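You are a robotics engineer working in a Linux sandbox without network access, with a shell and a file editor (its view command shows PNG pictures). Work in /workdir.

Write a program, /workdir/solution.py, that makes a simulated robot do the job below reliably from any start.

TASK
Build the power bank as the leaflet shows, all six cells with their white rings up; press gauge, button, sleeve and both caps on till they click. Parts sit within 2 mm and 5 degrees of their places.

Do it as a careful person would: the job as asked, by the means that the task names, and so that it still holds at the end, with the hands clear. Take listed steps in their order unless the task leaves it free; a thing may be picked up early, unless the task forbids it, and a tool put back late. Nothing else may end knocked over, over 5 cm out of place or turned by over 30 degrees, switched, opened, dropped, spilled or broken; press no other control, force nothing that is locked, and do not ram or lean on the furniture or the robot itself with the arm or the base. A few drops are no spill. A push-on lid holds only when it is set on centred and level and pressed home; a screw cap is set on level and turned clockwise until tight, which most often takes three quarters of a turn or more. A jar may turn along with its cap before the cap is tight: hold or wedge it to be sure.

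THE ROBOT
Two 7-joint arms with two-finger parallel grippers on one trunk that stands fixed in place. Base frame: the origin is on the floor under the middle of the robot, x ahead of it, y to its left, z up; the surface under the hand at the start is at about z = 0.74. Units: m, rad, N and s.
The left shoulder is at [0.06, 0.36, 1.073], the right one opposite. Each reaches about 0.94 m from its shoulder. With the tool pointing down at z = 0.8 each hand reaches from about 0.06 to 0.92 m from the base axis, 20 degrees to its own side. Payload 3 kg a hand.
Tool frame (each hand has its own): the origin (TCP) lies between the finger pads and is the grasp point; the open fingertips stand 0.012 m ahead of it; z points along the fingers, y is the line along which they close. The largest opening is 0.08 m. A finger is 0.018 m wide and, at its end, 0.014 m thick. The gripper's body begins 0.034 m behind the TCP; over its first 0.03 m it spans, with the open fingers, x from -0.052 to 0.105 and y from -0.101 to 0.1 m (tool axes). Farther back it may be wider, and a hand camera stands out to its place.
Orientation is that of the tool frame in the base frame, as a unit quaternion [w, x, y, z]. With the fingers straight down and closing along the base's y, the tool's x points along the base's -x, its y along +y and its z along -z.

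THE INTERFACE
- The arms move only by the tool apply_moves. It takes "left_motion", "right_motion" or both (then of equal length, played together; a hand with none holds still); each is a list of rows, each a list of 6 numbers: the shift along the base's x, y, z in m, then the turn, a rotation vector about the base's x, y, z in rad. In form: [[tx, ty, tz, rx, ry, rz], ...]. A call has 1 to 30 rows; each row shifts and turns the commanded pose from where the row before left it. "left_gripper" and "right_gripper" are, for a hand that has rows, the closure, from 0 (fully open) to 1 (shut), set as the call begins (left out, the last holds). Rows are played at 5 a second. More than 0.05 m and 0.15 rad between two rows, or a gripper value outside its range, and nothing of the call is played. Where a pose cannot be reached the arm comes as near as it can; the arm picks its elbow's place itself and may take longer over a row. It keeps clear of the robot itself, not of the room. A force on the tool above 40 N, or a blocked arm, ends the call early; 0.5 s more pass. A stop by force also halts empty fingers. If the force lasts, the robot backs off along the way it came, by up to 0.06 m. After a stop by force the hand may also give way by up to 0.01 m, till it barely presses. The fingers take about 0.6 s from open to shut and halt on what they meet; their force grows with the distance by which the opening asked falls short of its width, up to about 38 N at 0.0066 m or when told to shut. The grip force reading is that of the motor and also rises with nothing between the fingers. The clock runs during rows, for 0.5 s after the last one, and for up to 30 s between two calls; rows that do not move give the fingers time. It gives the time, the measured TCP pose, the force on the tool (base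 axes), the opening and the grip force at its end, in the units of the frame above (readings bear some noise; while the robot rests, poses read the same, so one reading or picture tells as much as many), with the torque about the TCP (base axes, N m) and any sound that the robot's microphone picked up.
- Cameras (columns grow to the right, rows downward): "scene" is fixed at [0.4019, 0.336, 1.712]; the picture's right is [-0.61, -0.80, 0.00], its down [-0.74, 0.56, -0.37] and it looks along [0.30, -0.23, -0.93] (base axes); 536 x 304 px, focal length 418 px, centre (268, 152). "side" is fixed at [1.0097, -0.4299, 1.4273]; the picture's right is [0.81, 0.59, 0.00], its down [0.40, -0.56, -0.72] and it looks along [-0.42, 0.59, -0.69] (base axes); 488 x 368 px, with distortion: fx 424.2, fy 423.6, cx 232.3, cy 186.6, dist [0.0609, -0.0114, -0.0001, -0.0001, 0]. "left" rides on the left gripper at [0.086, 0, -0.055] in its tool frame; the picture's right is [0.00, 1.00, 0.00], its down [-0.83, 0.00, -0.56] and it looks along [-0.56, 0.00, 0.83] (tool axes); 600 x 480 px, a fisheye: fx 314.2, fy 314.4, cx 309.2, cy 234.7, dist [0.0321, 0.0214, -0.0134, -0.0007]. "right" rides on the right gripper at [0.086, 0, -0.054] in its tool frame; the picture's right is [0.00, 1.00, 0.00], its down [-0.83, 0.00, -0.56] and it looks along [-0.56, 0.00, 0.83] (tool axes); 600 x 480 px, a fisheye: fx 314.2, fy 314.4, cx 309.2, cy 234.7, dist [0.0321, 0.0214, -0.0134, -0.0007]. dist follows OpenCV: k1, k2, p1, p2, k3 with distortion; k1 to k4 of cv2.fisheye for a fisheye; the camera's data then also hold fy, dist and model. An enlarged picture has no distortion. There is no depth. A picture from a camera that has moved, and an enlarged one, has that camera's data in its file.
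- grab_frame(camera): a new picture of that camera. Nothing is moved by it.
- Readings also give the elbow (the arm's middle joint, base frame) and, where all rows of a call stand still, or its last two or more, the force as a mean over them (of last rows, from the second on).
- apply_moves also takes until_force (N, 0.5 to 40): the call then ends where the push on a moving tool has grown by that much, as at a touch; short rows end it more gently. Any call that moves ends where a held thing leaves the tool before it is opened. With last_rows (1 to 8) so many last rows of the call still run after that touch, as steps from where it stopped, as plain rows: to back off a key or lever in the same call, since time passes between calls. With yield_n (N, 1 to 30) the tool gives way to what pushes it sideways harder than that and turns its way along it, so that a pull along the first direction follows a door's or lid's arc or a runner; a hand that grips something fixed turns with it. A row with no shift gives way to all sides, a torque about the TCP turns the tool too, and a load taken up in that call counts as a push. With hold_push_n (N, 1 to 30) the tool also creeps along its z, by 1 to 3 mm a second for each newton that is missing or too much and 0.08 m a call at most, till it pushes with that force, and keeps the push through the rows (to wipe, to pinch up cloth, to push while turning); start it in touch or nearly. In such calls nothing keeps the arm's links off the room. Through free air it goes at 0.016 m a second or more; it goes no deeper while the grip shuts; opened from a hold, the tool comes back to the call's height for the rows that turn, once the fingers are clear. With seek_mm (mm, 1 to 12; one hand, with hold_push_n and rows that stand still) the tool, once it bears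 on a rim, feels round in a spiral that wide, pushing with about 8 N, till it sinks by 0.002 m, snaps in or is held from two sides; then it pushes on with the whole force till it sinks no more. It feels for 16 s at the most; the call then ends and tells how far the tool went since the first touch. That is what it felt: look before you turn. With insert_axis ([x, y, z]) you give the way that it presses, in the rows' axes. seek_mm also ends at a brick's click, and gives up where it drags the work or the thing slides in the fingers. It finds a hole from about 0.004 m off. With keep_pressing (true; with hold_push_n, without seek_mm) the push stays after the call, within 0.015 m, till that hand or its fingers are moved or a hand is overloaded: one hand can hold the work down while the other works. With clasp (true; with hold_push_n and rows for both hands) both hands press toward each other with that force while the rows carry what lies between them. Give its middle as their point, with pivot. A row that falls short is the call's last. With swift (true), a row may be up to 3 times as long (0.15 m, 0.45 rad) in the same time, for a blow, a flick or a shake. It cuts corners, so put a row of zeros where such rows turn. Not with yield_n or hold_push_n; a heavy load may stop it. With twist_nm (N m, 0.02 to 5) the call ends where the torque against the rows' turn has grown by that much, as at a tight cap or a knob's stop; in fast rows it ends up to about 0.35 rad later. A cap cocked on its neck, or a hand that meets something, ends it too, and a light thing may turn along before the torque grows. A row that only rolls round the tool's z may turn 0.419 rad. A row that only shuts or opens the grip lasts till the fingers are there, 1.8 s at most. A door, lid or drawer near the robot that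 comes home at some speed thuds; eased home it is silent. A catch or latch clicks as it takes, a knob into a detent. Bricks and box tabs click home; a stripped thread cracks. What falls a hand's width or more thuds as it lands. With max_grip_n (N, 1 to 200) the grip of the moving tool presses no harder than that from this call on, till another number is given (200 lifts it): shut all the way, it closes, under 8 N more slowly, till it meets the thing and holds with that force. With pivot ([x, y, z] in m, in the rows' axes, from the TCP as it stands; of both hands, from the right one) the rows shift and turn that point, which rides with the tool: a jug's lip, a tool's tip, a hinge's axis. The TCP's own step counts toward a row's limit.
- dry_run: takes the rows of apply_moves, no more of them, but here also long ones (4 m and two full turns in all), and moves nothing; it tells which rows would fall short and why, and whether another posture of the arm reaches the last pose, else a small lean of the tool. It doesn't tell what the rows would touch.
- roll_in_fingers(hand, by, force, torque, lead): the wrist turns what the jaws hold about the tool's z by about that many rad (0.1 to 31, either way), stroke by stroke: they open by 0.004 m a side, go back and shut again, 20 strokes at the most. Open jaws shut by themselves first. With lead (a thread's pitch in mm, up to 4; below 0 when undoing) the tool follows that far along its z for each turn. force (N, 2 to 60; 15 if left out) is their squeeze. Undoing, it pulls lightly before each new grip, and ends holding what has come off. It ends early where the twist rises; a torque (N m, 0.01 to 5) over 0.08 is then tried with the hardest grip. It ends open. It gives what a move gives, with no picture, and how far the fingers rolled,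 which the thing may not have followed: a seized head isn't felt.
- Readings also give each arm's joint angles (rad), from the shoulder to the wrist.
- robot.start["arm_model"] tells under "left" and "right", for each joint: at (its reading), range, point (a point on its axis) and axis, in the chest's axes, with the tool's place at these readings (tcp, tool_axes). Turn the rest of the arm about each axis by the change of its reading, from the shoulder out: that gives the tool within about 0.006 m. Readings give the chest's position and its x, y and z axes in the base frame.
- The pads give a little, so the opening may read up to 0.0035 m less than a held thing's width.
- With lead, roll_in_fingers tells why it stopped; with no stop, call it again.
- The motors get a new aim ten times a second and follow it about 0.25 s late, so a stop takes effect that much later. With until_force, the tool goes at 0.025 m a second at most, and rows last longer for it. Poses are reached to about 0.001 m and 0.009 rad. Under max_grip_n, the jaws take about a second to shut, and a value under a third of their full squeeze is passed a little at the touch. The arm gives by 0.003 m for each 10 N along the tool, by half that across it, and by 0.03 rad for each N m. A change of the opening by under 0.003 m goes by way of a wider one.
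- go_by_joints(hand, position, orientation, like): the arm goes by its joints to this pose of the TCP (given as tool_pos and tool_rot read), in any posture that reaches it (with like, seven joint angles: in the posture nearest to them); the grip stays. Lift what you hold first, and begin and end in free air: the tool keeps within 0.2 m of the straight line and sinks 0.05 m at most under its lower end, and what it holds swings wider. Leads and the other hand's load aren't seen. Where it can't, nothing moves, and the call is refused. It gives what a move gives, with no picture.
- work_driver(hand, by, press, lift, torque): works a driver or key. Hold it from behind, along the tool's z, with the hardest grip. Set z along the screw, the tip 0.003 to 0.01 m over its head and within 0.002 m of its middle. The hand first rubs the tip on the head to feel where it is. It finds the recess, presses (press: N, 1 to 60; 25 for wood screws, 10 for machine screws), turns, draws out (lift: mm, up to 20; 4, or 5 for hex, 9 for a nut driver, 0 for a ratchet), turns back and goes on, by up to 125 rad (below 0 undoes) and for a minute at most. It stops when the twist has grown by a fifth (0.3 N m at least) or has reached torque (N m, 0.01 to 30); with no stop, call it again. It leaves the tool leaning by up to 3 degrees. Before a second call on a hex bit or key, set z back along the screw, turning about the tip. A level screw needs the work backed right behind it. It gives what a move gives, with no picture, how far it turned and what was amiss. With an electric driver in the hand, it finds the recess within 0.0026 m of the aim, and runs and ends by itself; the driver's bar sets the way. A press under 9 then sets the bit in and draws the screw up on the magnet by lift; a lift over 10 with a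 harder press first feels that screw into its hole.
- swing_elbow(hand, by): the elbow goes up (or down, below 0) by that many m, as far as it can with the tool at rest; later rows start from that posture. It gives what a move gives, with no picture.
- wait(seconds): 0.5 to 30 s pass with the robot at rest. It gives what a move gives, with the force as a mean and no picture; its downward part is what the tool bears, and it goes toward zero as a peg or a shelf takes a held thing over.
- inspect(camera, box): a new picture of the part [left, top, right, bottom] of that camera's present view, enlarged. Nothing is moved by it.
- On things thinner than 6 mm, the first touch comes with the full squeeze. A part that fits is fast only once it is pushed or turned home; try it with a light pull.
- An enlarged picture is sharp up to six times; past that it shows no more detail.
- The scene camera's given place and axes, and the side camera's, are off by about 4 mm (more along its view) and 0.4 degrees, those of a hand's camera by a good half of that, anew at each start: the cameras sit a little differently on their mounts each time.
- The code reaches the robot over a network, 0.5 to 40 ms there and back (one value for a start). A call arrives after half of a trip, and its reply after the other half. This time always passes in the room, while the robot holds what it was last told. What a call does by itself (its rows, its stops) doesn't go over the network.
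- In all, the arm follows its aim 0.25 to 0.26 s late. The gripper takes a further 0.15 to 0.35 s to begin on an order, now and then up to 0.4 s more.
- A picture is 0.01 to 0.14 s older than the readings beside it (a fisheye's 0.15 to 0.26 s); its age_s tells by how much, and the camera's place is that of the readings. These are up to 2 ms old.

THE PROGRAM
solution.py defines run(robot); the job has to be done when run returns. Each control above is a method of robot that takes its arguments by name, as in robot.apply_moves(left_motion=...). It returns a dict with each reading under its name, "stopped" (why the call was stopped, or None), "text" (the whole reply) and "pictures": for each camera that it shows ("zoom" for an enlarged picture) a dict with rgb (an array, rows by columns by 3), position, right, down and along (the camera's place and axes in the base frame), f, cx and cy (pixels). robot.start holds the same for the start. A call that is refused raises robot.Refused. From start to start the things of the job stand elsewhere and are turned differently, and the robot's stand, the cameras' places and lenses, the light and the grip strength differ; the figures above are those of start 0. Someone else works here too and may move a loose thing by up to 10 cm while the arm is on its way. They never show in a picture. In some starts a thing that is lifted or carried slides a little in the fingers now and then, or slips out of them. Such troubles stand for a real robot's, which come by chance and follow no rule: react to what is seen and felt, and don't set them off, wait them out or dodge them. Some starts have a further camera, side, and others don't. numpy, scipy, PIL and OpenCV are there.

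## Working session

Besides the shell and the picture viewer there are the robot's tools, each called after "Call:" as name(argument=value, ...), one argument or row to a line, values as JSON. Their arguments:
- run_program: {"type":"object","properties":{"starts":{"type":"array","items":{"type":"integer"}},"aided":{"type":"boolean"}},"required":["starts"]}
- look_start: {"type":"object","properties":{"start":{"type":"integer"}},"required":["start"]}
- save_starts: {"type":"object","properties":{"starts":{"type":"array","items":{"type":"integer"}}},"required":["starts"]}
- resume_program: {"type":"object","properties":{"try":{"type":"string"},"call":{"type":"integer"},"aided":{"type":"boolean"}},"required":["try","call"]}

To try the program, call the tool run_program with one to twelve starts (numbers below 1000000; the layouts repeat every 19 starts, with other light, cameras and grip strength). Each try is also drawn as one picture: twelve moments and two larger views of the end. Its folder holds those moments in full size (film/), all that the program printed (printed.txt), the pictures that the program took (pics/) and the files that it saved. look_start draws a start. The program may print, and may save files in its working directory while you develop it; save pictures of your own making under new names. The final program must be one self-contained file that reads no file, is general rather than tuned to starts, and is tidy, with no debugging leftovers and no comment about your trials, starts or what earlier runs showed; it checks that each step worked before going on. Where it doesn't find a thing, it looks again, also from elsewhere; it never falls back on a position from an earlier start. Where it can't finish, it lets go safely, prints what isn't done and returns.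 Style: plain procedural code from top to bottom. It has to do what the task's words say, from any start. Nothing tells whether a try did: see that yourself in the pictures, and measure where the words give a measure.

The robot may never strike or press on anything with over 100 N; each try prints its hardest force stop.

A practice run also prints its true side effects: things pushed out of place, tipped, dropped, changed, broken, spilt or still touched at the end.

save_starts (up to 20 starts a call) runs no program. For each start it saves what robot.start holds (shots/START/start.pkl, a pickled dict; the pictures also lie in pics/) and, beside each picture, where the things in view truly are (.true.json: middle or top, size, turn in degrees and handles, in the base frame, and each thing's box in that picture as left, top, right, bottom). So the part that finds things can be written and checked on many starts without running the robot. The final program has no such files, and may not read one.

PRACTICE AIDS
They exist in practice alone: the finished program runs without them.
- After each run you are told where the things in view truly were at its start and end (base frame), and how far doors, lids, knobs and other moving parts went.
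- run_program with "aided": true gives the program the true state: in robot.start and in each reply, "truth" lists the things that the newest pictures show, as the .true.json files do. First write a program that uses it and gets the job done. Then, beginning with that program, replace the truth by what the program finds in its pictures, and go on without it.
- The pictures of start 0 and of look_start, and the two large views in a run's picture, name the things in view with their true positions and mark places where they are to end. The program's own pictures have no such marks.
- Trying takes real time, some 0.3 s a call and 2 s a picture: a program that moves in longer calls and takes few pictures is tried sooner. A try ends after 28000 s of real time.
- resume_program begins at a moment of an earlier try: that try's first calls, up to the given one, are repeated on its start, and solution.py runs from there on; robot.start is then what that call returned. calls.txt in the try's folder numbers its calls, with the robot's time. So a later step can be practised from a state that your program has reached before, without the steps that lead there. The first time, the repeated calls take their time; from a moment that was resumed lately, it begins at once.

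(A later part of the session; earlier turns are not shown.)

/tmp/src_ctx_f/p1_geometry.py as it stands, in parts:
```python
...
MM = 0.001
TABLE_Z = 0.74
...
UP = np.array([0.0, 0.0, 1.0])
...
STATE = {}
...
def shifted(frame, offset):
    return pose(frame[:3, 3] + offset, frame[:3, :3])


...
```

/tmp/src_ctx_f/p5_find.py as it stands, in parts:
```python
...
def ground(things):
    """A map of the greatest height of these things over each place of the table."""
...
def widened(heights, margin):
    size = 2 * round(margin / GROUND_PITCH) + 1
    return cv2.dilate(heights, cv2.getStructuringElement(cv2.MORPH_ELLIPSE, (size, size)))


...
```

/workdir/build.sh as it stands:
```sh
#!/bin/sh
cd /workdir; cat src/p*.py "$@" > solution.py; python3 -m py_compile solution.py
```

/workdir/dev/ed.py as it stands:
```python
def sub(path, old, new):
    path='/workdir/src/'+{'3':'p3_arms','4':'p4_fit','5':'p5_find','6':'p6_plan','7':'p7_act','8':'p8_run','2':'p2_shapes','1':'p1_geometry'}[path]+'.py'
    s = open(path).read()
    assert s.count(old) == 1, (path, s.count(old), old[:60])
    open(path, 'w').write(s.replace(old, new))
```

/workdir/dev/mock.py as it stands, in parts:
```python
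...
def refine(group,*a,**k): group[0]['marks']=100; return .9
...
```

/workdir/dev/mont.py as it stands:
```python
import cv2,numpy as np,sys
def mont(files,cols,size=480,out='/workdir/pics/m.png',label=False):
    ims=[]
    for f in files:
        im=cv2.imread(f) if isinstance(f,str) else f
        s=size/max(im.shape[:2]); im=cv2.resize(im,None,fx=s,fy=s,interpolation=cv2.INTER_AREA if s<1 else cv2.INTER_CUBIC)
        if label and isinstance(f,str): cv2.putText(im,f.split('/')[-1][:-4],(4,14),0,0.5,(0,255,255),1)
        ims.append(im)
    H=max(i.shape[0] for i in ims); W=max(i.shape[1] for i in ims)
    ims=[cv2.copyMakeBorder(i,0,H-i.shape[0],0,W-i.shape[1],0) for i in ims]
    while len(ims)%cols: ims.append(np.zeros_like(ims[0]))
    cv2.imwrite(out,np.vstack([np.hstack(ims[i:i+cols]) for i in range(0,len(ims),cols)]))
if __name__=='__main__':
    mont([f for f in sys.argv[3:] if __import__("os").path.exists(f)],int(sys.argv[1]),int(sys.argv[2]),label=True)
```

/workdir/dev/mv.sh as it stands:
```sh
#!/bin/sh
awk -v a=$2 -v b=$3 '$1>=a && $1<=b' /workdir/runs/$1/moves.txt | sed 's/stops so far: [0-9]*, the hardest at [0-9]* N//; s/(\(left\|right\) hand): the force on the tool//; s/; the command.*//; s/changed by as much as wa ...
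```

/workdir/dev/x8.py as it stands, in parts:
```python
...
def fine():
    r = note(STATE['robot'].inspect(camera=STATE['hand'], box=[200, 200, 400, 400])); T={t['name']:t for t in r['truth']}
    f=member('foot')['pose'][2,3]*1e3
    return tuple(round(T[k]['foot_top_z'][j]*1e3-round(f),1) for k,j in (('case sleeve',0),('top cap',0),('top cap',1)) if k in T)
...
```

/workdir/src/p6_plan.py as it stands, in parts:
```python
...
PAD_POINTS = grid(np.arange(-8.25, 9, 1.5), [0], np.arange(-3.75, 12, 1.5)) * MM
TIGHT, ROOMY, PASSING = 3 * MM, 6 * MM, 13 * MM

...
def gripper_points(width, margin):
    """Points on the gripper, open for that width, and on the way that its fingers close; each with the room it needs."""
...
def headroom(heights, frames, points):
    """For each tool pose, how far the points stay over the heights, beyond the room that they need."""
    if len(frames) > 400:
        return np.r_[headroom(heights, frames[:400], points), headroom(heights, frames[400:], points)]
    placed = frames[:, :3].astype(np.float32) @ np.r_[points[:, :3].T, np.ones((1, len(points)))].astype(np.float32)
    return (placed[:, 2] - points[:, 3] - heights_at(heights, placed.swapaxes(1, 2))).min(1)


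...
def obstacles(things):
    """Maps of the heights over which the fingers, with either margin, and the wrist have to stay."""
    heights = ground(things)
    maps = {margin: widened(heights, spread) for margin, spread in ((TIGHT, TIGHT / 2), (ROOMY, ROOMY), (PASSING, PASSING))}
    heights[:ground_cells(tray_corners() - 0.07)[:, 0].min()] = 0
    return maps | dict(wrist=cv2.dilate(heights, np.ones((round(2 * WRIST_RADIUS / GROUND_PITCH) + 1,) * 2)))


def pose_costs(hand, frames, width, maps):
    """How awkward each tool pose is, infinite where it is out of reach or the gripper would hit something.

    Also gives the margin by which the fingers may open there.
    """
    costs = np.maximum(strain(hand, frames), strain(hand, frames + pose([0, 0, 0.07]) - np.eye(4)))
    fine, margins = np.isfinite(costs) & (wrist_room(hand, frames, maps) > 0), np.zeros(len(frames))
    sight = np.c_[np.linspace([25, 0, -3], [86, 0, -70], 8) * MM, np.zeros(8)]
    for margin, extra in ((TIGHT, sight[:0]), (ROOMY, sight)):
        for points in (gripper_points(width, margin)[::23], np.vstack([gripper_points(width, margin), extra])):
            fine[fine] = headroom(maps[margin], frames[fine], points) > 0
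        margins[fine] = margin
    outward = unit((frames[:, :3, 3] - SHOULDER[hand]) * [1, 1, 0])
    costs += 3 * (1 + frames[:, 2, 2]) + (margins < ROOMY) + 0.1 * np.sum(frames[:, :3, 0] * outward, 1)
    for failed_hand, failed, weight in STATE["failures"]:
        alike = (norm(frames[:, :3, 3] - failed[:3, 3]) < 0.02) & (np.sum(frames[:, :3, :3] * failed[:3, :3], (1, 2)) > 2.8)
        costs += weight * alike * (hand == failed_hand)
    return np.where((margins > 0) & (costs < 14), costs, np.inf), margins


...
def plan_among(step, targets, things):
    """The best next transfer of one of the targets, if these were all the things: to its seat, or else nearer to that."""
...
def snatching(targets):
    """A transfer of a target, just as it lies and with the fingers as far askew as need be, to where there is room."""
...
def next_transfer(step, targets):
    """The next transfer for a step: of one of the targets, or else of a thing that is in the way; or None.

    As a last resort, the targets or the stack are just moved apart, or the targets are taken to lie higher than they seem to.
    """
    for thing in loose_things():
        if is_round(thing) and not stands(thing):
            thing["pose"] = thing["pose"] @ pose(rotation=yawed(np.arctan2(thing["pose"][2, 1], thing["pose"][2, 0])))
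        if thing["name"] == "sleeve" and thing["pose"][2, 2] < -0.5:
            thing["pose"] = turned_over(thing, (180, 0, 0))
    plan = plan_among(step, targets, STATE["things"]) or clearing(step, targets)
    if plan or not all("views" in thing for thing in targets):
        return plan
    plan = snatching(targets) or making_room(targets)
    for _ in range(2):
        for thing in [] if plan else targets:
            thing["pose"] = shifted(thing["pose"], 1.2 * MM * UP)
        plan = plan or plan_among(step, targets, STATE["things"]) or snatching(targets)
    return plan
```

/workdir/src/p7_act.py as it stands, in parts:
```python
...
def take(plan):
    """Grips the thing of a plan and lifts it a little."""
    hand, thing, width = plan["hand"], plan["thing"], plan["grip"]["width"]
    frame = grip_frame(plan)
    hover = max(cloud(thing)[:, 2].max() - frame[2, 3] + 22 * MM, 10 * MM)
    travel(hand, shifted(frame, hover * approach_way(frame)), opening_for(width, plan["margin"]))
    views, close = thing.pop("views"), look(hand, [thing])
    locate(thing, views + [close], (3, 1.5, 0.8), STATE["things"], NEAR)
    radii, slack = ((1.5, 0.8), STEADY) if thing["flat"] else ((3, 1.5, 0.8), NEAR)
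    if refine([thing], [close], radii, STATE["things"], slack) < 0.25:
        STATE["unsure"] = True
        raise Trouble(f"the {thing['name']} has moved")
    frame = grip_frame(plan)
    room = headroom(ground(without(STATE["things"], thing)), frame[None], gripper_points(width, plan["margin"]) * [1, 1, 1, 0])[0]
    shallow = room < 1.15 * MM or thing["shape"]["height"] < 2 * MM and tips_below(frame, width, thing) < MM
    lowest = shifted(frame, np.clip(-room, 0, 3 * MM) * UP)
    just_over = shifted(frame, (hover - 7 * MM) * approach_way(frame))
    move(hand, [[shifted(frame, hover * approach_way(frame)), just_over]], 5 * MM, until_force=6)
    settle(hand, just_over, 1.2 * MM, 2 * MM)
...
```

```bash
cd /workdir; W=130 dev/mv.sh 038_start137 1470 1830 | grep -E "heard|bear_down<press_home" | awk 'NR%3==0 || /heard/' | head -50 | cut -c1-150; grep -n "top cap\|heard" runs/038_start137/log.txt | awk -F: '$1>930 && $1<972' | cut -c1-140; python3 dev/mont.py 3 420 runs/038_start137/v/1429_aim* runs/038_start137/v/1480* runs/038_start137/v/1482*; ls runs/038_start137
```

```text
1472 2062.7 l bear_down<press_home<secure 2 (740.40 54.10 854.10) yaw -46.67 tilt 0.34 F [-1.   0.2  7.7] gap 0.0/32 q0.6 
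1475 2065.4 l bear_down<press_home<secure 2 (740.40 54.10 854.10) yaw -46.52 tilt 0.46 F [-1.7  1.4 12.7] gap 0.0/31 q0.6 
1478 2068.2 l bear_down<press_home<secure 2 (740.40 54.10 854.00) yaw -46.52 tilt 0.70 F [-0.8 -0.3 16.2] gap 0.0/31 q0.5 
1497 2096.3 l bear_down<press_home<close_joints<secure 2 (742.30 53.00 853.80) yaw -46.52 tilt 0.11 F [0.3 0.1 4.3] gap 0.1/28 q0.
1500 2099.1 l bear_down<press_home<close_joints<secure 2 (742.80 52.80 853.70) yaw -46.52 tilt 0.11 F [-1.4  1.4  7.2] gap 0.1/29 
1503 2101.8 l bear_down<press_home<close_joints<secure 2 (742.90 52.80 853.70) yaw -46.52 tilt 0.23 F [-0.8  0.6  7. ] gap 0.1/28 
1506 2104.6 l bear_down<press_home<close_joints<secure 2 (742.70 52.80 853.50) yaw -46.52 tilt 0.47 F [-0.7 -0.6 10.9] gap 0.1/28 
1509 2107.3 l bear_down<press_home<close_joints<secure 2 (743.10 52.90 853.40) yaw -46.52 tilt 0.47 F [-0.9 -1.1 16.6] gap 0.1/28 
1512 2110.0 l bear_down<press_home<close_joints<secure 2 (743.20 52.60 853.40) yaw -46.52 tilt 0.57 F [-1.2 -0.7 17.3] gap 0.1/28 
1550 2158.1 l bear_down<press_home<close_joints<secure 2 (742.10 53.70 853.70) yaw -46.41 tilt 0.26 F [-1.4  1.9 10.9] gap 0.0/30 
1553 2160.9 l bear_down<press_home<close_joints<secure 2 (742.20 53.80 853.60) yaw -46.41 tilt 0.41 F [-1.8 -0.1 11.8] gap 0.0/31 
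1556 2163.6 l bear_down<press_home<close_joints<secure 2 (742.10 53.90 853.60) yaw -46.41 tilt 0.51 F [-1.2 -0.2 15.4] gap 0.0/31 
1559 2166.3 l bear_down<press_home<close_joints<secure 2 (742.10 54.00 853.50) yaw -46.41 tilt 0.72 F [ 0.4 -0.3 17.1] gap 0.0/31 
1576 2191.7 l press_home<close_joints<secure 3 (741.80 52.30 853.80) yaw -46.16 tilt 0.65 F [-0.9  1.3  4.4] gap 0.0/29 q0.5 heard
1597 2212.8 l bear_down<press_home<close_joints<secure 2 (743.60 53.70 853.80) yaw -46.16 tilt 0.73 F [-0.1  0.9  9.2] gap 0.0/28 
1600 2215.5 l bear_down<press_home<close_joints<secure 2 (743.50 53.50 853.70) yaw -46.16 tilt 0.92 F [ 0.1  0.9 12.7] gap 0.0/27 
1603 2218.3 l bear_down<press_home<close_joints<secure 2 (743.90 53.60 853.70) yaw -46.16 tilt 0.77 F [-4.4  1.6 15.9] gap 0.0/28 
1606 2221.0 l bear_down<press_home<close_joints<secure 2 (743.60 53.70 853.70) yaw -46.16 tilt 1.09 F [ 0.2 -0.2 18.2] gap 0.0/28 
1609 2223.8 l bear_down<press_home<close_joints<secure 2 (743.90 53.80 853.60) yaw -46.05 tilt 0.81 F [-1.4  0.2 19.7] gap 0.0/28 
1628 2252.3 l bear_down<press_home<close_joints<secure 2 (742.00 52.80 854.20) yaw -46.52 tilt 0.34 F [0.1 0.  0.5] gap 0.0/31 q0.
1631 2255.1 l bear_down<press_home<close_joints<secure 2 (742.20 53.60 854.00) yaw -46.52 tilt 0.11 F [1.2 0.6 4.3] gap 0.0/31 q0.
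1634 2257.8 l bear_down<press_home<close_joints<secure 2 (742.30 53.40 854.00) yaw -46.52 tilt 0.00 F [ 1.1 -0.1  7.3] gap 0.0/30 
1637 2260.5 l bear_down<press_home<close_joints<secure 2 (742.50 53.50 854.00) yaw -46.52 tilt 0.11 F [-1.3  0.2 10.4] gap 0.0/32 
1640 2263.3 l bear_down<press_home<close_joints<secure 2 (742.70 53.50 854.00) yaw -46.67 tilt 0.11 F [-2.7  2.  11.8] gap 0.0/31 
1643 2266.0 l bear_down<press_home<close_joints<secure 2 (742.70 53.70 853.90) yaw -46.52 tilt 0.34 F [-1.1  1.7 14.7] gap 0.0/31 
1646 2268.7 l bear_down<press_home<close_joints<secure 2 (742.80 53.50 853.90) yaw -46.52 tilt 0.34 F [-1.6  2.5 17.7] gap 0.0/31 
1649 2271.5 l bear_down<press_home<close_joints<secure 2 (742.70 53.70 853.80) yaw -46.52 tilt 0.47 F [-0.1 -1.7 18.1] gap 0.0/32 
1663 2294.1 l press_home<close_joints<secure 3 (742.90 52.90 853.90) yaw -46.41 tilt 0.26 F [-1.1  0.5  4.6] gap 0.0/29 q0.5 heard
1684 2315.0 l bear_down<press_home<close_joints<secure 2 (742.90 52.60 853.90) yaw -46.41 tilt 0.49 F [-1.9  1.6 10.4] gap 0.0/29 
1687 2317.8 l bear_down<press_home<close_joints<secure 2 (742.70 52.60 853.80) yaw -46.41 tilt 0.51 F [-0.4 -1.2 13. ] gap 0.0/28 
1690 2320.5 l bear_down<press_home<close_joints<secure 2 (742.80 52.60 853.80) yaw -46.41 tilt 0.62 F [-1.   1.7 15.7] gap 0.0/29 
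1693 2323.2 l bear_down<press_home<close_joints<secure 2 (742.70 52.60 853.70) yaw -46.41 tilt 0.83 F [-0.4  0.2 19.7] gap 0.0/30 
1696 2326.0 l bear_down<press_home<close_joints<secure 2 (742.70 52.50 853.70) yaw -46.41 tilt 0.83 F [-1.8  0.6 20.8] gap 0.0/28 
1734 2374.5 l bear_down<press_home<close_joints<secure 2 (741.80 52.20 853.90) yaw -46.05 tilt 0.26 F [-5.1  2.9 11.3] gap 0.1/32 
1737 2377.2 l bear_down<press_home<close_joints<secure 2 (741.80 52.50 853.70) yaw -46.16 tilt 0.47 F [-1.3  2.2 14.2] gap 0.1/31 
1740 2380.0 l bear_down<press_home<close_joints<secure 2 (741.90 52.40 853.70) yaw -46.16 tilt 0.70 F [-1.4  2.4 16.4] gap 0.1/31 
1743 2382.7 l bear_down<press_home<close_joints<secure 2 (741.90 52.70 853.60) yaw -46.05 tilt 0.81 F [-1.9 -1.2 20.1] gap 0.1/31 
1746 2385.5 l bear_down<press_home<close_joints<secure 2 (741.80 52.60 853.50) yaw -46.16 tilt 1.15 F [-0.9 -0.1 21.9] gap 0.1/31 
1762 2411.4 l bear_down<press_home<close_joints<secure 2 (741.80 53.20 854.10) yaw -46.31 tilt 0.11 F [-0.8  0.2  1.9] gap 0.0/28 
1765 2414.1 l bear_down<press_home<close_joints<secure 2 (741.90 53.20 854.00) yaw -46.31 tilt 0.11 F [1.2 1.2 4.8] gap 0.0/28 q0.
1768 2416.8 l bear_down<press_home<close_joints<secure 2 (742.20 53.00 854.00) yaw -46.31 tilt 0.23 F [0.2 1.2 7.7] gap 0.0/29 q0.
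1771 2419.6 l bear_down<press_home<close_joints<secure 2 (742.60 53.10 853.90) yaw -46.31 tilt 0.34 F [-0.7  0.3  9.7] gap 0.0/28 
1774 2422.3 l bear_down<press_home<close_joints<secure 2 (742.60 53.00 853.70) yaw -46.31 tilt 0.46 F [-1.6  2.2 12.5] gap 0.0/28 
1777 2425.0 l bear_down<press_home<close_joints<secure 2 (742.80 53.20 853.60) yaw -46.31 tilt 0.58 F [-1.1  0.7 14.5] gap 0.0/28 
1780 2427.8 l bear_down<press_home<close_joints<secure 2 (743.00 53.30 853.60) yaw -46.31 tilt 0.70 F [ 0.3 -0.4 14.5] gap 0.0/28 
1783 2430.5 l bear_down<press_home<close_joints<secure 2 (743.50 53.30 853.30) yaw -46.26 tilt 0.81 F [-3.5 -1.  22.7] gap 0.0/28 
931:1165 1643.8   refine top cap [1165] NEAR s=0.85 n=265 (595.12 -106.82 742.57) yaw -133.63 tilt 5.98
932:1165 1643.8   refine top cap [1165] LEVEL s=0.53 n=277 (594.17 -106.84 744.99) yaw -133.93 tilt 0.00
933:1167 1647.4   refine top cap [1165, 1167] LOOSE s=0.63 n=528 (595.04 -106.72 742.75) yaw -133.52 tilt 6.15
934:1167 1647.4   refine top cap [1165, 1167] LEVEL s=0.39 n=556 (593.96 -106.64 745.00) yaw -133.84 tilt 0.00
935:1167 1647.4   refine top cap [1165, 1167] LOOSE s=0.63 n=529 (595.06 -106.74 742.74) yaw -133.53 tilt 6.15
936:1167 1647.4   refine top cap [1165, 1167] LEVEL s=0.40 n=564 (594.07 -106.83 744.99) yaw -133.49 tilt 0.01
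937:1167 1647.4   choose top cap (595.07 -106.74 742.73) yaw -133.54 tilt 6.17
938:1167 1647.4 EXAMINE top cap (595.07 -106.74 742.73) yaw -133.54 tilt 6.17 err [ 0.7 -0.  -0.3] yaw 0.5 T6   0.3s
939:1167 1647.4 PLAN top cap : top cap right seat cost 0.0 from (595.07 -106.74 742.73) yaw -133.54 tilt 6.17 to (726.44 -44.60 825.01) yaw 
940:1171 1651.4   refine top cap [1165, 1167, 1171] NEAR s=0.63 n=805 (594.71 -106.52 742.87) yaw -133.59 tilt 6.16
941:1171 1651.4   refine top cap [1165, 1167, 1171] LEVEL s=0.28 n=830 (594.10 -107.01 745.00) yaw -133.27 tilt 0.00
942:1171 1651.4   refine top cap [1171] NEAR s=0.77 n=276 (594.79 -106.62 742.78) yaw -133.62 tilt 6.30
943:1181 1663.3 TAKE top cap (594.91 -106.60 754.19) yaw -133.99 tilt 6.28 err [ 0.6 -0.9  0.2] yaw 0.0 T7   0.2s
944:1185 1672.1     refine top cap [1185]  s=0.63 n=249 (725.76 -46.03 848.07) yaw 44.15 tilt 0.29
945:1185 1672.1     refine top cap [1185] SLID s=0.62 n=249 (725.76 -46.03 848.07) yaw 44.15 tilt 0.29
947:1189 1675.7     refine top cap [1189]  s=0.61 n=249 (726.22 -44.45 841.67) yaw 44.14 tilt 0.42
948:1189 1675.7     refine top cap [1189] SLID s=0.61 n=249 (726.23 -44.46 841.67) yaw 44.14 tilt 0.44
951:1189 1675.7 AIM top cap (726.22 -44.45 841.67) yaw 44.14 tilt 0.42 err [-0.8 -0.5 -0.3] yaw 0.1 T0   0.2s
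954:1210 1705.1     ## heard: snap, pop
957:1214 1708.5     refine top cap [1212, 1214] STEADY s=0.76 n=421 (727.12 -42.23 824.96) yaw 43.78 tilt 0.04
958:1214 1708.5     refine top cap [1212, 1214] ASKEW s=0.72 n=418 (727.11 -42.18 824.79) yaw 43.80 tilt 0.20
959:1214 1708.5   SITS_RIGHT top cap (727.12 -42.23 824.96) yaw 43.78 tilt 0.04 err [-0.9 -0.2 -0. ] yaw -0.2 T0  True 0.4s
960:1217 1716.6     ## heard: snap
962:1219 1720.4 SECURE top cap (727.12 -42.23 824.96) yaw 43.78 tilt 0.04 err [-0.9 -0.2 -0. ] yaw -0.2 T0   0.6s
963:1219 1720.4 >> The top cap is in place.
aims.txt
calls.txt
film
film.png
log.txt
moves.txt
pics
printed.txt
solution.py
state107.pkl
state1083.pkl
state1115.pkl
state1155.pkl
state1219.pkl
state1299.pkl
state1349.pkl
state1402.pkl
state154.pkl
state186.pkl
state217.pkl
state248.pkl
state281.pkl
state315.pkl
state373.pkl
state402.pkl
state431.pkl
state44.pkl
state513.pkl
state568.pkl
state668.pkl
state713.pkl
state73.pkl
state814.pkl
state905.pkl
v
```

View /workdir/pics/m.png

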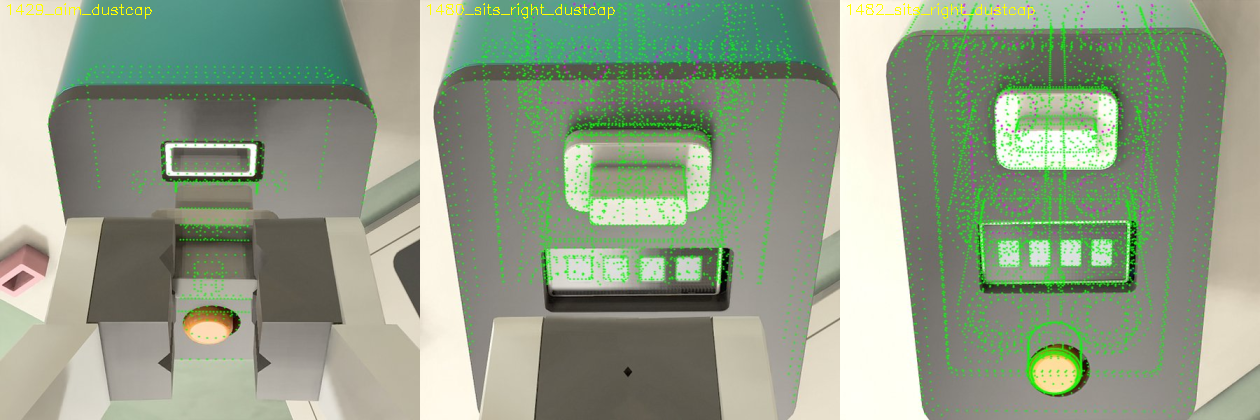

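```bash
cd /workdir; for r in runs/03[1-8]_*; do n=$(grep -E "AIM dust cap" $r/log.txt 2>/dev/null | tail -1 | awk '{print $1}'); [ -z "$n" ] && continue; s=$(grep "SECURE top cap" $r/log.txt | tail -1 | sed 's/.*top cap (\([^)]*\)).*err\(.*\) yaw.*/\1 \2/'); l=$(awk -v a=$n '$1>a' $r/moves.txt | grep snap | grep -v grip_sleeve | head -1 | sed 's/yaw.*F/F/; s/gap.*heard/heard/; s/stops so far.*//' | cut -c1-120); echo "$(basename $r) n=$n cap $s | $l"; done
```

```text
031_start76 n=978 cap  | 1026 1495.6 l lower<press_home<close_joints<insert 12 (656.00 -77.20 856.60) F [1.  0.4 0.7] heard: snap | stopped in ro
031_start77 n=805 cap  |  920 1304.2 l move<press_home<close_joints<insert 6 (731.30 20.10 874.80) F [0.6 0.3 0.9] heard: snap
031_start79 n=706 cap  |  724 1084.6 r bear_down<press_home<insert 2 (715.30 -33.50 855.90) F [-0.4  0.  10.4] heard: snap
031_start80 n=1019 cap  | 1088 1562.2 l press_home<close_joints<insert 3 (755.60 355.40 855.70) F [-2.   1.2  7.6] heard: snap
031_start81 n=749 cap  |  752 1073.7 r let_go<insert 5 (606.70 139.60 845.40) F [-0.9 -0.2 -0.2] heard: snap
032_start83 n=807 cap  |  824 1171.5 l press_home<insert 3 (619.40 -113.60 855.90) F [-0.8 -0.8  6.6] heard: snap, pop
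032_start85 n=1161 cap  | 1183 1570.6 l press_home<insert 2 (650.60 -100.00 868.00) F [-0.8  0.1  0. ] heard: snap
032_start86 n=754 cap  |  766 1100.5 l press_home<insert 3 (737.20 27.20 855.80) F [-1.8  2.3  7.7] heard: snap
032_start87 n=718 cap  |  744 1015.2 l press_home<insert 2 (711.90 133.30 862.70) F [0.1 0.  0. ] heard: snap
032_start88 n=872 cap  |  893 1341.3 l press_home<insert 3 (616.50 -116.60 855.70) F [-1.2  1.1  7.5] heard: snap
032_start89 n=887 cap  |  902 1307.7 l press_home<insert 3 (761.30 156.60 850.80) F [-1.3  0.9  8.4] heard: snap
032_start90 n=753 cap  |  765 1117.2 r press_home<insert 3 (685.50 -35.70 855.70) F [-1.2 -0.4  6.4] heard: snap, pop
032_start91 n=888 cap  |  900 1239.2 r press_home<insert 2 (651.50 157.70 862.90) F [0.7 0.3 0.4] heard: snap
032_start93 n=951 cap  |  960 1410.7 r press_home<insert 2 (688.60 24.40 867.90) F [-0.9  0.1 -1. ] heard: snap
033_start100 n=897 cap  |  913 1214.5 r press_home<insert 3 (607.70 140.20 851.10) F [-1.8 -0.9  8.3] heard: snap
033_start104 n=818 cap  | 
033_start111 n=712 cap  |  723  989.6 l press_home<insert 3 (624.00 -68.50 855.90) F [1.1 0.3 6.1] heard: snap, pop
033_start113 n=759 cap  |  771 1030.4 l press_home<insert 3 (755.40 157.00 850.90) F [-3.  -0.2  8.8] heard: snap
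033_start95 n=959 cap  |  970 1294.3 l press_home<insert 2 (652.80 -76.90 867.30) F [ 0.2 -0.1 -0.2] heard: snap
033_start97 n=698 cap  |  710  930.9 r press_home<insert 3 (638.80 -71.70 855.70) F [-0.9  0.5  8.6] heard: snap
033_start98 n=771 cap  |  787 1061.6 r press_home<insert 2 (711.60 -38.70 866.80) F [ 0.  -0.4  0.6] heard: snap
034_start114 n=823 cap 668.41 -87.78 825.47  [ 0.4 -0.8  0.5] |  831 1144.6 l press_home<secure 3 (647.60 -75.20 856.10) F [-1.3  0.6  7.1] heard: pop, snap
034_start118 n=816 cap 729.83 -58.91 825.05  [-0.2 -0.9  0. ] |  829 1159.0 l press_home<secure 3 (712.20 -41.00 856.50) F [ 0.5 -0.5 -0.7] heard: snap | stopped in row 3 (left hand): 
034_start120 n=937 cap 656.61 -87.87 825.48  [-0.4 -0.9  0.5] |  955 1293.9 l press_home<secure 2 (654.60 -64.90 868.10) F [ 0.2  0.4 -0.6] heard: snap
034_start123 n=1378 cap 787.82 171.87 820.18  [-1.2 -1.1 -3.8] | 1399 1779.3 l press_home<secure 3 (773.10 156.50 850.70) F [-0.8 -1.1  6.9] heard: snap, pop
034_start127 n=1152 cap 779.67 153.06 820.38  [0.7 0.1 0.4] | 1161 1574.4 l press_home<secure 2 (755.00 158.10 864.90) F [-0.2  1.1 -0.3] heard: snap
034_start129 n=908 cap 636.43 167.46 820.40  [ 0.4 -0.5  0.4] |  917 1176.8 r press_home<secure 2 (658.00 167.50 863.70) F [-0.3  0.1  1. ] heard: snap
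037_start141 n=1287 cap 612.80 -100.72 825.27  [-0.2  0.3  0.3] | 1301 1827.8 r press_home<secure 3 (612.20 -123.10 856.00) F [ 0.6 -0.2  0.6] heard: pop, snap | stopped in row 3 (right 
038_start134 n=1815 cap 727.97 -5.02 825.00  [-0. -1.  0.] | 1825 2577.5 r press_home<secure 3 (705.70 -54.60 855.80) F [-3.2 -1.9  7.1] heard: snap
038_start137 n=1429 cap 727.12 -42.23 824.96  [-0.9 -0.2 -0. ] | 
038_start145 n=1273 cap 635.27 -95.48 825.48  [ 0.3 -0.5  0.5] | 1282 1763.9 l press_home<secure 2 (652.80 -106.90 868.40) F [-0.1  0.2  0.6] heard: snap
```

```bash
cd /workdir; sed -n '/^def send/,/^def shoot/p' src/p3_arms.py; grep -n "dust cap" -A6 src/p2_shapes.py | head -30
```

```text
def send(hand, rows, opening=None, **options):
    """Plays rows, and keeps track of the pose that the arm was last told to take and of what it holds."""
    if opening is not None:
        options[f"{hand}_gripper"] = float(np.clip(1 - opening / 0.08, 0, 1))
    options[f"{hand}_motion"] = [[float(value) for value in row] for row in rows]
    reply = note(STATE["robot"].apply_moves(**options))
    now, aims = tool(hand), [STATE["aim"][hand]]
    for row in np.repeat(np.array(rows) / 10, 10, 0):
        aims.append(pose(aims[-1][:3, 3] + row[:3], turn(row[3:]) @ aims[-1][:3, :3]))
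    aim = min(aims[::-1], key=lambda each: norm(each[:3, 3] - now[:3, 3])) if reply["stopped"] else aims[-1]
    shift, twist = now[:3, 3] - aim[:3, 3], rotvec(now[:3, :3] @ aim[:3, :3].T)
    weight = 1.0 if norm(shift) > 2.5 * MM or norm(twist) > 0.03 else 0.25
    if not reply["stopped"] and norm(reading(hand, "contact_force")) > 6:
        weight = 0.0
    STATE["aim"][hand] = pose(aim[:3, 3] + weight * shift, turn(weight * twist) @ aim[:3, :3])
    held = STATE["held"]
    if held and held["hand"] == hand:
        held["thing"]["pose"] = now @ held["grip"]
        if reading(hand, "finger_gap") < max(held["width"] - 6 * MM, held["width"] / 4):
            STATE.update(held=None, unsure=True)
            raise Trouble(f"the {held['thing']['name']} is not between the fingers")
    return reply["stopped"]


def play(hand, rows, opening=None, **options):
    """Plays any number of rows, up to a stop, and tells what stopped them."""
    for first in range(0, len(rows), 30):
        stopped = send(hand, rows[first:first + 30], opening if first == 0 else None, **options)
        if stopped:
            return stopped
    return None


def is_at(hand, goal, distance=3 * MM, angle=0.03):
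    miss = inverse(goal) @ tool(hand)
    return norm(miss[:3, 3]) < distance and norm(rotvec(miss[:3, :3])) < angle


def move(hand, legs, stride=0.04, opening=None, **options):
    """Goes through the legs, each a list of poses, with a pause after each, and checks that the tool got to the end."""
    for _ in range(3):
        rows, frames = [], [STATE["aim"][hand]]
        for leg in legs:
            frames = frames[-1:]
            for goal in leg:
                frames += between(hand, frames[-1], goal, stride)
            rows += rows_through(frames[0], frames[1:]) + [STILL]
        stopped = play(hand, rows + [STILL], opening, **options)
        if stopped:
            STATE["unsure"] = True
            raise Trouble(f"the {hand} arm was stopped: {stopped}")
        if is_at(hand, frames[-1]):
            return
        if not is_at(hand, frames[-1], 0.03, 0.2):
            break
        legs, opening = [frames[-1:]], None
    raise Trouble(f"the {hand} arm fell short")


def settle(hand, goal, across, height):
    """Brings the tool within these distances of a pose close by, in small steps."""
    for _ in range(14):
        now = tool(hand)
        shift, twist = goal[:3, 3] - now[:3, 3], rotvec(goal[:3, :3] @ now[:3, :3].T)
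        if np.abs(shift[:2]).max() < across and abs(shift[2]) < height and abs(twist[2]) < across / 0.04:
            break
        send(hand, [0.6 * np.r_[shift, twist], STILL])


def lower(hand, depth, force, stride=0.8 * MM):
    """Goes down by that much at the most, till the push has grown by that force; tells whether it has."""
    count = int(np.ceil(max(depth, 0.1 * MM) / stride))
    return bool(play(hand, [[0, 0, -max(depth, 0) / count, 0, 0, 0]] * count + [STILL] * 2, until_force=force))


def bear_down(hand, limit, floor=0.0):
    """Pushes down in small steps, giving way sideways, till a snap, that force or that height of the tool."""
    snaps = STATE["snaps"]
    for _ in range(30):
        force = reading(hand, "contact_force")
        if STATE["snaps"] > snaps or force[2] > limit or tool(hand)[2, 3] < floor:
            return
        send(hand, [[*(0.1 * MM * force[:2]), -0.6 * MM, 0, 0, 0], STILL])


def winding(hand):
    """How far the arm has wound itself round about its upper arm or its forearm."""
    return np.abs(reading(hand, "joint angles")[[0, 2, 4]]).max()


def unwind(hand):
    """Brings an arm to its waiting place in an easy posture."""
    note(STATE["robot"].go_by_joints(hand=hand, position=HOME[hand][:3, 3].tolist(), orientation=[0, 0, 1, 0],
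                                     like=EASY_POSTURE))
    STATE["aim"][hand] = tool(hand)


# ---------------------------------------------------------------- the cameras

def camera_frame(picture):
    axes = np.array([picture["right"], picture["down"], picture["along"]]).T
    return pose(picture["position"], Rotation.from_matrix(axes).as_matrix())


def lens_pixels(hand, frame, points):
    """Where points lie in the whole picture of a hand camera with the tool at that pose."""
    lens = STATE["lens"][hand]
    local = into(frame @ STATE["mount"][hand], points)
    radius = np.maximum(norm(local[:, :2]), 1e-9)
    angle = np.arctan2(radius, local[:, 2])
    if lens.get("model") == "fisheye":
        spread = angle * (1 + sum(k * angle ** (2 * i + 2) for i, k in enumerate(lens["dist"])))
    else:
        spread = np.tan(np.minimum(angle, 1.4))
    return [lens["cx"], lens["cy"]] + lens["f"] * local[:, :2] * (spread / radius)[:, None]


def shoot(hand, points):
40:    "dust cap": [slab(12, 4.8, 0.5, 0, 6.5, "white"), slab(19, 12, 2.7, 6.5, 9, "white"),
41-                 slab(12, 4, 1.3, 9, 17.2, "white")],
42-    "cell tray": [slab(260, 230, 6, 0, 5, "white"), slab(52, 31.5, 1, 5, 14, "pink", (75, -75))]
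43-                 + [slab(25, 25, 4, 5, 18, "white", at) for at in POCKET_PLACES]
44-                 + [slab(19.2, 19.2, 1, 5, 18, None, at) for at in POCKET_PLACES],
45-    "board tray": [slab(260, 230, 6, 0, 5, "white"), slab(52, 31.5, 1, 5, 14, "pink", (-75, 75)),
46-                   slab(52, 31.5, 1, 5, 14, "pink", (-75, -2)), slab(11.6, 19, 1, 5, 15, "pink", (71, -88)),
```

```bash
cd /workdir; sed -n '/^def refine/,$p' src/p4_fit.py; sed -n 1,34p src/p5_find.py; sed -n '/^def may_have_tumbled/,/^def best_apart/p' src/p5_find.py; W=150 dev/lg.sh 038_start142 812 822 all
```

```text
def refine(group, views, radii, others=(), slack=LOOSE, axes=np.eye(3), every=1, tries=40):
    """Fits a rigid group of things to the pictures and gives the share of its visible edges that they confirm.

    Each radius (mm) is one round of search. The slack tells how far the pose may be off, along and about the axes.
    """
    prior = np.kron(np.eye(2), axes.T) / np.array(slack)[:, None]
    moved, score, group[0]["marks"] = np.zeros(6), 0.0, 0.0
    for number, radius in enumerate(radii):
        if number % 2 == 0:
            sights = [(thing, edge_marks(thing, view, group + without(others, *group), every), view)
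                      for thing in group for view in views]
            sights = [(thing, marks, edge_sides(thing, marks, view), view)
                      for thing, marks, view in sights if len(marks) * every >= 12]
        if not sights:
            return 0.0
        centre = middle(group[0])
        peaks = [np.vstack(each) for each in zip(*[edge_peaks(*sight, radius * MM / 6, centre) for sight in sights])]
        change, score = best_change(*peaks, prior.T @ prior, -moved, tries)
        rotation = turn(change[3:])
        for thing in group:
            thing["pose"] = pose(centre + change[:3] - rotation @ centre, rotation) @ thing["pose"]
        group[0]["marks"] = peaks[2].sum()
        moved += change
    return score


def fit_mount(hand, views):
    """Where the camera sees the open fingers, sought from several beginnings; and how well they show there."""
    views, fits = [dict(view, tool=np.eye(4), gap=0.08) for view in views], []
    for start in sorted(grid(*[[0, -3.5 * MM, 3.5 * MM]] * 3), key=norm):
        fingers = {"name": "fingers", "pose": pose(start), "shape": {"middle": np.zeros(3)}}
        score = refine([fingers], views, (7, 5, 3, 1.5, 0.7, 0.4), slack=[2.5 * MM] * 3 + [0.003] * 3, tries=150)
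        fits.append((score, fingers["pose"]))
        if len(fits) > 2 and max(score for score, _ in fits) > 0.7:
            break
    return max(fits, key=lambda fit: fit[0])


def calibrate(hand):
    """Corrects the camera's mount by where it sees the open fingers; if they show badly, it turns to another background."""
    fits = []
    for yaw in (0, 0.7, -0.7):
        move(hand, [[HOME[hand] @ pose(rotation=yawed(yaw))]], opening=0.08)
        fits.append(fit_mount(hand, [shoot(hand, out_of(tool(hand), grid([-12, 12], [34 * side, 58 * side], [-9, 14]) * MM))
                                     for side in (-1, 1)]))
        if fits[-1][0] > 0.65:
            break
    STATE["mount"][hand] = inverse(max(fits, key=lambda fit: fit[0])[1]) @ STATE["mount"][hand]


# ---------------------------------------------------------------- the heights of what stands on the table

GROUND_LOW, GROUND_SIZE, GROUND_PITCH = np.array([0.36, -0.45]), (500, 860), 1.5 * MM


def ground_cells(points):
    return np.clip(((points[..., :2] - GROUND_LOW) / GROUND_PITCH).astype(int), 0, np.array(GROUND_SIZE) - 1)


def ground(things):
    """A map of the greatest height of these things over each place of the table."""
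    heights = np.full(GROUND_SIZE, TABLE_Z, np.float32)
    for thing in things:
        points, reach = cloud(thing), 7 if "tray" in thing["name"] else 18
        cells = ground_cells(points)
        low, high = cells.min(0), cells.max(0) + 1
        patch = np.zeros(high - low + 4 * reach, np.float32)
        np.maximum.at(patch, tuple((cells - low + 2 * reach).T), points[:, 2].astype(np.float32))
        patch = cv2.morphologyEx(patch, cv2.MORPH_CLOSE, np.ones((2 * reach + 1, 2 * reach + 1)))
        window = heights[low[0]:high[0], low[1]:high[1]]
        np.maximum(window, patch[2 * reach:-2 * reach, 2 * reach:-2 * reach], out=window)
    return heights


def widened(heights, margin):
    size = 2 * round(margin / GROUND_PITCH) + 1
    return cv2.dilate(heights, cv2.getStructuringElement(cv2.MORPH_ELLIPSE, (size, size)))


def heights_at(heights, points):
    cells = ground_cells(points)
    return heights.take(cells[..., 0] * GROUND_SIZE[1] + cells[..., 1])


def may_have_tumbled(name):
    return name in FLAT and name in STATE["handled"]


def tell_sides(thing, views, radii, things):
    """Settles which way round a thing lies that looks much the same both ways."""
    if thing["name"] == "cell":
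        find_ring(thing, views, things)
    elif thing["name"] in TWINS:
        choose_pose(thing, [turned_over(thing, angles) for angles in TWINS[thing["name"]]], views, radii, things)


def laid_flat(thing, things):
    """The thing as it would lie on the table, a tray or another thing, or None if it is far from that."""
    frame, centre = thing["pose"], middle(thing)
    axis = np.argmax(np.abs(frame[2, :3]))
    normal = frame[:3, axis] * np.sign(frame[2, axis])
    if KINDS[thing["name"]][1] == 0 and axis != 2:
        normal = unit(UP - frame[:3, 2] * frame[2, 2])
    rotation = turn(swing(normal, UP))
    flat = dict(thing, pose=pose(centre - rotation @ centre, rotation) @ frame)
    bottom = cloud(flat)[:, 2].min()
    under = [each for each in without(things, thing) if "tray" in each["name"] or corners(each)[:, 2].max() < bottom + 3 * MM]
    drop = bottom - np.quantile(heights_at(ground(under), cloud(flat) * 0.75 + centre / 4), 0.8)
    if normal[2] < 0.9 or drop > 8 * MM:
        return None
    return dict(flat, pose=shifted(flat["pose"], -drop * UP))


def locate(thing, views, radii, things, slack=LOOSE):
    """Fits a thing to the views: as lying flat, unless they speak clearly against that."""
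    score = refine([thing], views, radii, things, slack)
    flat = laid_flat(thing, things)
    sunken = flat and (corners(thing) - corners(flat))[:, 2].max() < 0.8 * MM
    flat_score = refine([flat], views, radii, without(things, thing), LEVEL) if flat else 0.0
    thing["flat"] = flat_score > (0.5 if sunken else 0.88) * score
    if thing["flat"]:
        thing["pose"], score = flat["pose"], flat_score
    return score


def best_apart(tried, things, count):
 814 1066.7   refine button [814] NEAR s=0.69 n=340 (688.32 104.77 738.54) yaw -10.31 tilt 4.14
 814 1066.7   refine button [814] LEVEL s=0.62 n=339 (687.89 104.13 739.80) yaw -11.09 tilt 0.00
 814 1066.7   refine button [814] NEAR s=0.67 n=340 (687.26 104.25 740.39) yaw -27.23 tilt 3.21
 814 1066.7   refine button [814] LEVEL s=0.62 n=339 (687.87 104.10 739.80) yaw -26.14 tilt 0.00
 814 1066.7 EXAMINE button (687.89 104.13 739.80) yaw -11.09 tilt 0.00 err [-0.1  1.1  0.1] yaw 50.9 T0 flat  0.1s
 814 1066.7 PLAN button : button left stage cost 3.2 from (687.89 104.13 739.80) yaw -11.09 tilt 0.00 to (680.25 6.75 744.80) yaw -90.00 tilt 0.00 w 1
 819 1070.3   refine button [814, 819] NEAR s=0.65 n=340 (688.23 104.50 739.85) yaw -11.30 tilt 4.88
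 819 1070.3   refine button [814, 819] LEVEL s=0.58 n=339 (687.84 103.99 739.80) yaw -11.31 tilt 0.00
 819 1070.3   refine button [819] STEADY s=0.00 n=0 (687.84 103.99 739.80) yaw -11.31 tilt 0.00
 819 1070.3   TROUBLE in take the button has moved
 819 1070.3 TAKE button (687.84 103.99 739.80) yaw -11.31 tilt 0.00 err [-0.2  1.   0.1] yaw 50.7 T0 flat  0.1s
 819 1070.3 >> Trouble with the button: the button has moved.
```

```bash
cd /workdir; cp -r src /tmp/src_ctx_g; grep -n "surveys" src/p3_arms.py dev/mock.py dev/lib.py; cat > /tmp/e.py <<'EOF'
exec(open('/workdir/dev/ed.py').read())
sub('7', '''    if refine([thing], [close], radii, STATE["things"], slack) < 0.25:
''', '''    if refine([thing], [close], radii, STATE["things"], slack) < 0.25 and thing["marks"]:
''')
sub('6', '''    """Maps of the heights over which the fingers, with either margin, and the wrist have to stay."""
    heights = ground(things)
    maps = {margin: widened(heights, spread) for margin, spread in ((TIGHT, TIGHT / 2), (ROOMY, ROOMY), (PASSING, PASSING))}
''', '''    """Maps of the heights over which the fingers, with either margin, and the wrist have to stay.

    A tall stack is easily upset, so it is given a wider berth.
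    """
    heights, stack = ground(things), ground([thing for thing in things if "step" in thing])
    maps = {margin: widened(heights, spread) for margin, spread in ((TIGHT, TIGHT / 2), (ROOMY, ROOMY))}
    maps["berth"] = widened(stack * (stack > TABLE_Z + 0.035), STATE["berth"])
    maps[PASSING] = np.maximum(widened(heights, PASSING), widened(maps["berth"], 9 * MM))
''')
sub('6', '''    sight = np.c_[np.linspace([25, 0, -3], [86, 0, -70], 8) * MM, np.zeros(8)]
''', '''    low = fine & (frames[:, 2, 3] < TABLE_Z + 0.06)
    fine[low] = headroom(maps["berth"], frames[low], gripper_points(width, TIGHT)[::3]) > 0
    sight = np.c_[np.linspace([25, 0, -3], [86, 0, -70], 8) * MM, np.zeros(8)]
''')
sub('6', '''    As a last resort, the targets or the stack are just moved apart, or the targets are taken to lie higher than they seem to.
''', '''    Failing that, the targets or the stack are just moved apart. As a last resort, the fingers may go closer to the stack,
    and the targets are taken to lie a little higher than they seem to.
''')
sub('6', '''    for _ in range(2):
        for thing in [] if plan else targets:
            thing["pose"] = shifted(thing["pose"], 1.2 * MM * UP)
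        plan = plan or plan_among(step, targets, STATE["things"]) or snatching(targets)
    return plan''', '''    for STATE["berth"], rise in ((BERTH / 2, 0), (0, 0), (0, 1.2 * MM), (0, 1.2 * MM)):
        for thing in [] if plan else targets:
            thing["pose"] = shifted(thing["pose"], rise * UP)
        plan = plan or plan_among(step, targets, STATE["things"]) or snatching(targets)
    STATE["berth"] = BERTH
    return plan''')
sub('6', 'TIGHT, ROOMY, PASSING = 3 * MM, 6 * MM, 13 * MM', 'TIGHT, ROOMY, BERTH, PASSING = 3 * MM, 6 * MM, 10 * MM, 13 * MM')
EOF
python3 /tmp/e.py; sed -n '/^def begin/,$p' src/p3_arms.py; cat dev/mc.py | head -60
```

```text
src/p3_arms.py:251:                 popped=False, surveys=0, things=[], stack=[], held=None, hand="left", unsure=True, mistakes=[], failures=[],
dev/mock.py:48:    STATE.clear(); STATE.update(robot=R, reply=R.start, aim={h:HOME[h].copy() for h in HANDS}, lens={}, mount=m, given_mount=m, white={}, snaps=0, pops=0, popped=False, surveys=0, things=[], stack=[], held=None, hand="left", unsure=True, mistakes=[], failures=[], strays=set(),handled=set(),undone=[])
def begin(robot):
    STATE.clear()
    STATE.update(robot=robot, reply=robot.start, aim={}, lens={}, mount={}, given_mount={}, white={}, snaps=0, pops=0,
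                 popped=False, surveys=0, things=[], stack=[], held=None, hand="left", unsure=True, mistakes=[], failures=[],
                 strays=set(), handled=set(), undone=[])
    for hand in HANDS:
        picture = robot.start["pictures"].get(hand) or robot.grab_frame(camera=hand)["pictures"][hand]
        STATE["aim"][hand] = tool(hand)
        STATE["lens"][hand] = picture
        STATE["mount"][hand] = STATE["given_mount"][hand] = inverse(tool(hand)) @ camera_frame(picture)


exec(open('/workdir/dev/lib.py').read())
rng=np.random.default_rng(int(os.environ.get('SEED',0))); steps=leaflet_steps()
RESTS={'cell':[(90,0)],'red':[(0,0),(180,0)],'yellow':[(0,0),(180,0)],'blue':[(0,0),(180,0)],'gauge':[(0,0),(90,0),(90,0),(180,0)],'button':[(0,0),(90,0),(90,0),(180,0)],
 'sleeve':[(90,0),(0,90)],'top cap':[(0,0),(180,0)],'dust cap':[(62,0),(115,0)]}
idx={}
for f in sorted(glob.glob('/workdir/runs/03[2-9]*/log.txt')):
    seen=set()
    for l in open(f):
        m=re.match(r' *(\d+).*==== STEP (\d+)',l)
        if m and m.group(2) not in seen: seen.add(m.group(2)); idx.setdefault(steps[int(m.group(2))]['name'],[]).append((f.split('/')[-2],int(m.group(1))))
for name in sys.argv[2:]:
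    res=[]; t0=time.time()
    while len(res)<int(sys.argv[1]):
        run,n=idx[name][rng.integers(len(idx[name]))]; st=steps[load_state(run,n)]
        T=[t for t in loose_things() if t['name']==name]
        if not T: continue
        others=without(STATE['things'],*T); H=ground(others); rest=RESTS[name][rng.integers(len(RESTS[name]))]
        th=resting(name,yawed(rng.uniform(0,6.3))@turn(np.radians([*rest,0])),0)
        way=yawed(rng.uniform(0,6.3))[0]; c=middle(STATE['stack'][0])*[1,1,0]; S=ground(STATE['stack'])
        r=next(r for r in np.arange(0.02,0.2,0.001) if heights_at(S,cloud(th)+c+r*way).max()<TABLE_Z+MM); gap=rng.exponential(0.03)
        th['pose'][:3,3]+=c+(r+gap)*way
        h=heights_at(H,cloud(th))
        if np.ptp(h)>MM or middle(th)[0]<0.55: continue
        th['pose'][2,3]+=h.max(); th['views']=[]; STATE['things']=others+[th]; STATE['failures']=[]
        P0=th['pose'].copy(); p=next_transfer(st,[th]); drags=[]
        while p and 'shift' in p and len(drags)<4:
            drags.append(np.round(p['shift'][:2]*1e3))
            for t in STATE['stack']: t['pose']=shifted(t['pose'],p['shift'])
            p=next_transfer(st,[th])
        if drags and os.environ.get('V'): print('    drags',drags,bool(p))
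        res.append(p is not None)
        if not p and os.environ.get('V'): print('  ',run,n,rest,'gap %.0f'%(gap*1e3),'way',np.round(way[:2],1),'stack',np.round(c[:2]*1e3),'at',np.round(middle(th)[:2]*1e3))
    print(name,sum(res),'of',len(res),'%.1fs each'%((time.time()-t0)/len(res)),flush=True)
```

```bash
cd /workdir; cat > /tmp/e.py <<'EOF'
exec(open('/workdir/dev/ed.py').read())
sub('6', '''    for STATE["berth"], rise in ((BERTH / 2, 0), (0, 0), (0, 1.2 * MM), (0, 1.2 * MM)):
        for thing in [] if plan else targets:
            thing["pose"] = shifted(thing["pose"], rise * UP)
        plan = plan or plan_among(step, targets, STATE["things"]) or snatching(targets)
''', '''    for berth, rise in ((BERTH / 2, 0), (0, 0), (0, 1.2 * MM), (0, 1.2 * MM)):
        if not plan:
            STATE["berth"] = berth
            for thing in targets:
                thing["pose"] = shifted(thing["pose"], rise * UP)
            plan = plan_among(step, targets, STATE["things"]) or snatching(targets)
''')
sub('3', 'strays=set(), handled=set(), undone=[])', 'strays=set(), handled=set(), undone=[], berth=BERTH)')
EOF
python3 /tmp/e.py; sed -i 's/handled=set(),undone=\[\])/handled=set(),undone=[],berth=BERTH)/' dev/mock.py; grep -n "def load_state" -A12 dev/lib.py; head -3 dev/lib.py
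```

```text
25:def load_state(run,n):
26-    S,no=pickle.load(open('/workdir/runs/%s/state%d.pkl'%(run,n),'rb')); STATE.clear(); STATE.update(S)
27-    STATE.setdefault('handled',set())
28-    for t in STATE['things']+STATE['stack']: t['shape']=new_thing(t['name'],None)['shape']
29-    return no
30-import re
31-def state_before(run,n):
32-    ns=sorted(int(re.search(r'state(\d+)',f).group(1)) for f in glob.glob('/workdir/runs/%s/state*.pkl'%run))
33-    no=load_state(run,max(k for k in ns if k<=n)); STATE.setdefault('strays',set()); STATE.setdefault('handled',set()); return no
34-def view_at(run,n):
35-    k=[int(l.split()[0]) for l in open('/workdir/runs/%s/calls.txt'%run) if 'inspect' in l].index(n)
36-    f=sorted(glob.glob('/workdir/runs/%s/pics/*_zoom.png'%run),key=lambda f:int(os.path.basename(f).split('_')[0]))[k][:-4]; m=json.load(open(f+'.json')); C=camera_frame(m)
37-    L=[l for l in open('/workdir/runs/%s/moves.txt'%run) if int(l.split()[0])<n][-1]
import os; os.environ["OPENBLAS_NUM_THREADS"]="1"
import glob,pickle,json,sys,time
for _f in sorted(glob.glob('/workdir/src/p*.py')): exec(compile(open(_f).read(),_f,'exec'))
```

```bash
cd /workdir; sed -i "27s/.*/    STATE.setdefault('handled',set()); STATE['berth']=BERTH/" dev/lib.py; (V=1 timeout 200 python3 dev/mc.py 12 button yellow cell "dust cap" > /tmp/mc.txt 2>&1 &); timeout 280 python3 dev/mock.py 0 16 2>&1 | tail -12 | cut -c1-200; cat /tmp/mc.txt
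```

```text
The cell is in place.
The cell is in place.
The cell is in place.
The red is in place.
The yellow is in place.
The blue is in place.
The gauge is in place.
The button is in place.
The sleeve is in place.
The top cap is in place.
The dust cap is in place.
16 left 0 416 847.3999999999996 13.786983424999999
   037_start141 887 (90, 0) gap 0 way [ 1.  -0.3] stack [ 612. -100.] at [ 645. -109.]
    drags [array([-61., -22.])] True
    drags [array([ 79., -14.])] True
    drags [array([-100.,   -0.])] True
    drags [array([-100.,   -0.]), array([-59., -10.])] True
button 11 of 12 1.1s each
yellow 12 of 12 0.5s each
```

```bash
cd /workdir; cat /tmp/mc.txt | tail -8; pkill -f dev/mc.py; ./build.sh dev/hooks.py dev/trace.py dev/opt.py; cat dev/opt.py | head -20
```

```text
   037_start141 887 (90, 0) gap 0 way [ 1.  -0.3] stack [ 612. -100.] at [ 645. -109.]
    drags [array([-61., -22.])] True
    drags [array([ 79., -14.])] True
    drags [array([-100.,   -0.])] True
    drags [array([-100.,   -0.]), array([-59., -10.])] True
button 11 of 12 1.1s each
yellow 12 of 12 0.5s each
cell 12 of 12 1.2s each
TR['lim']=99; KEEP=False; TR['real']=9000
```

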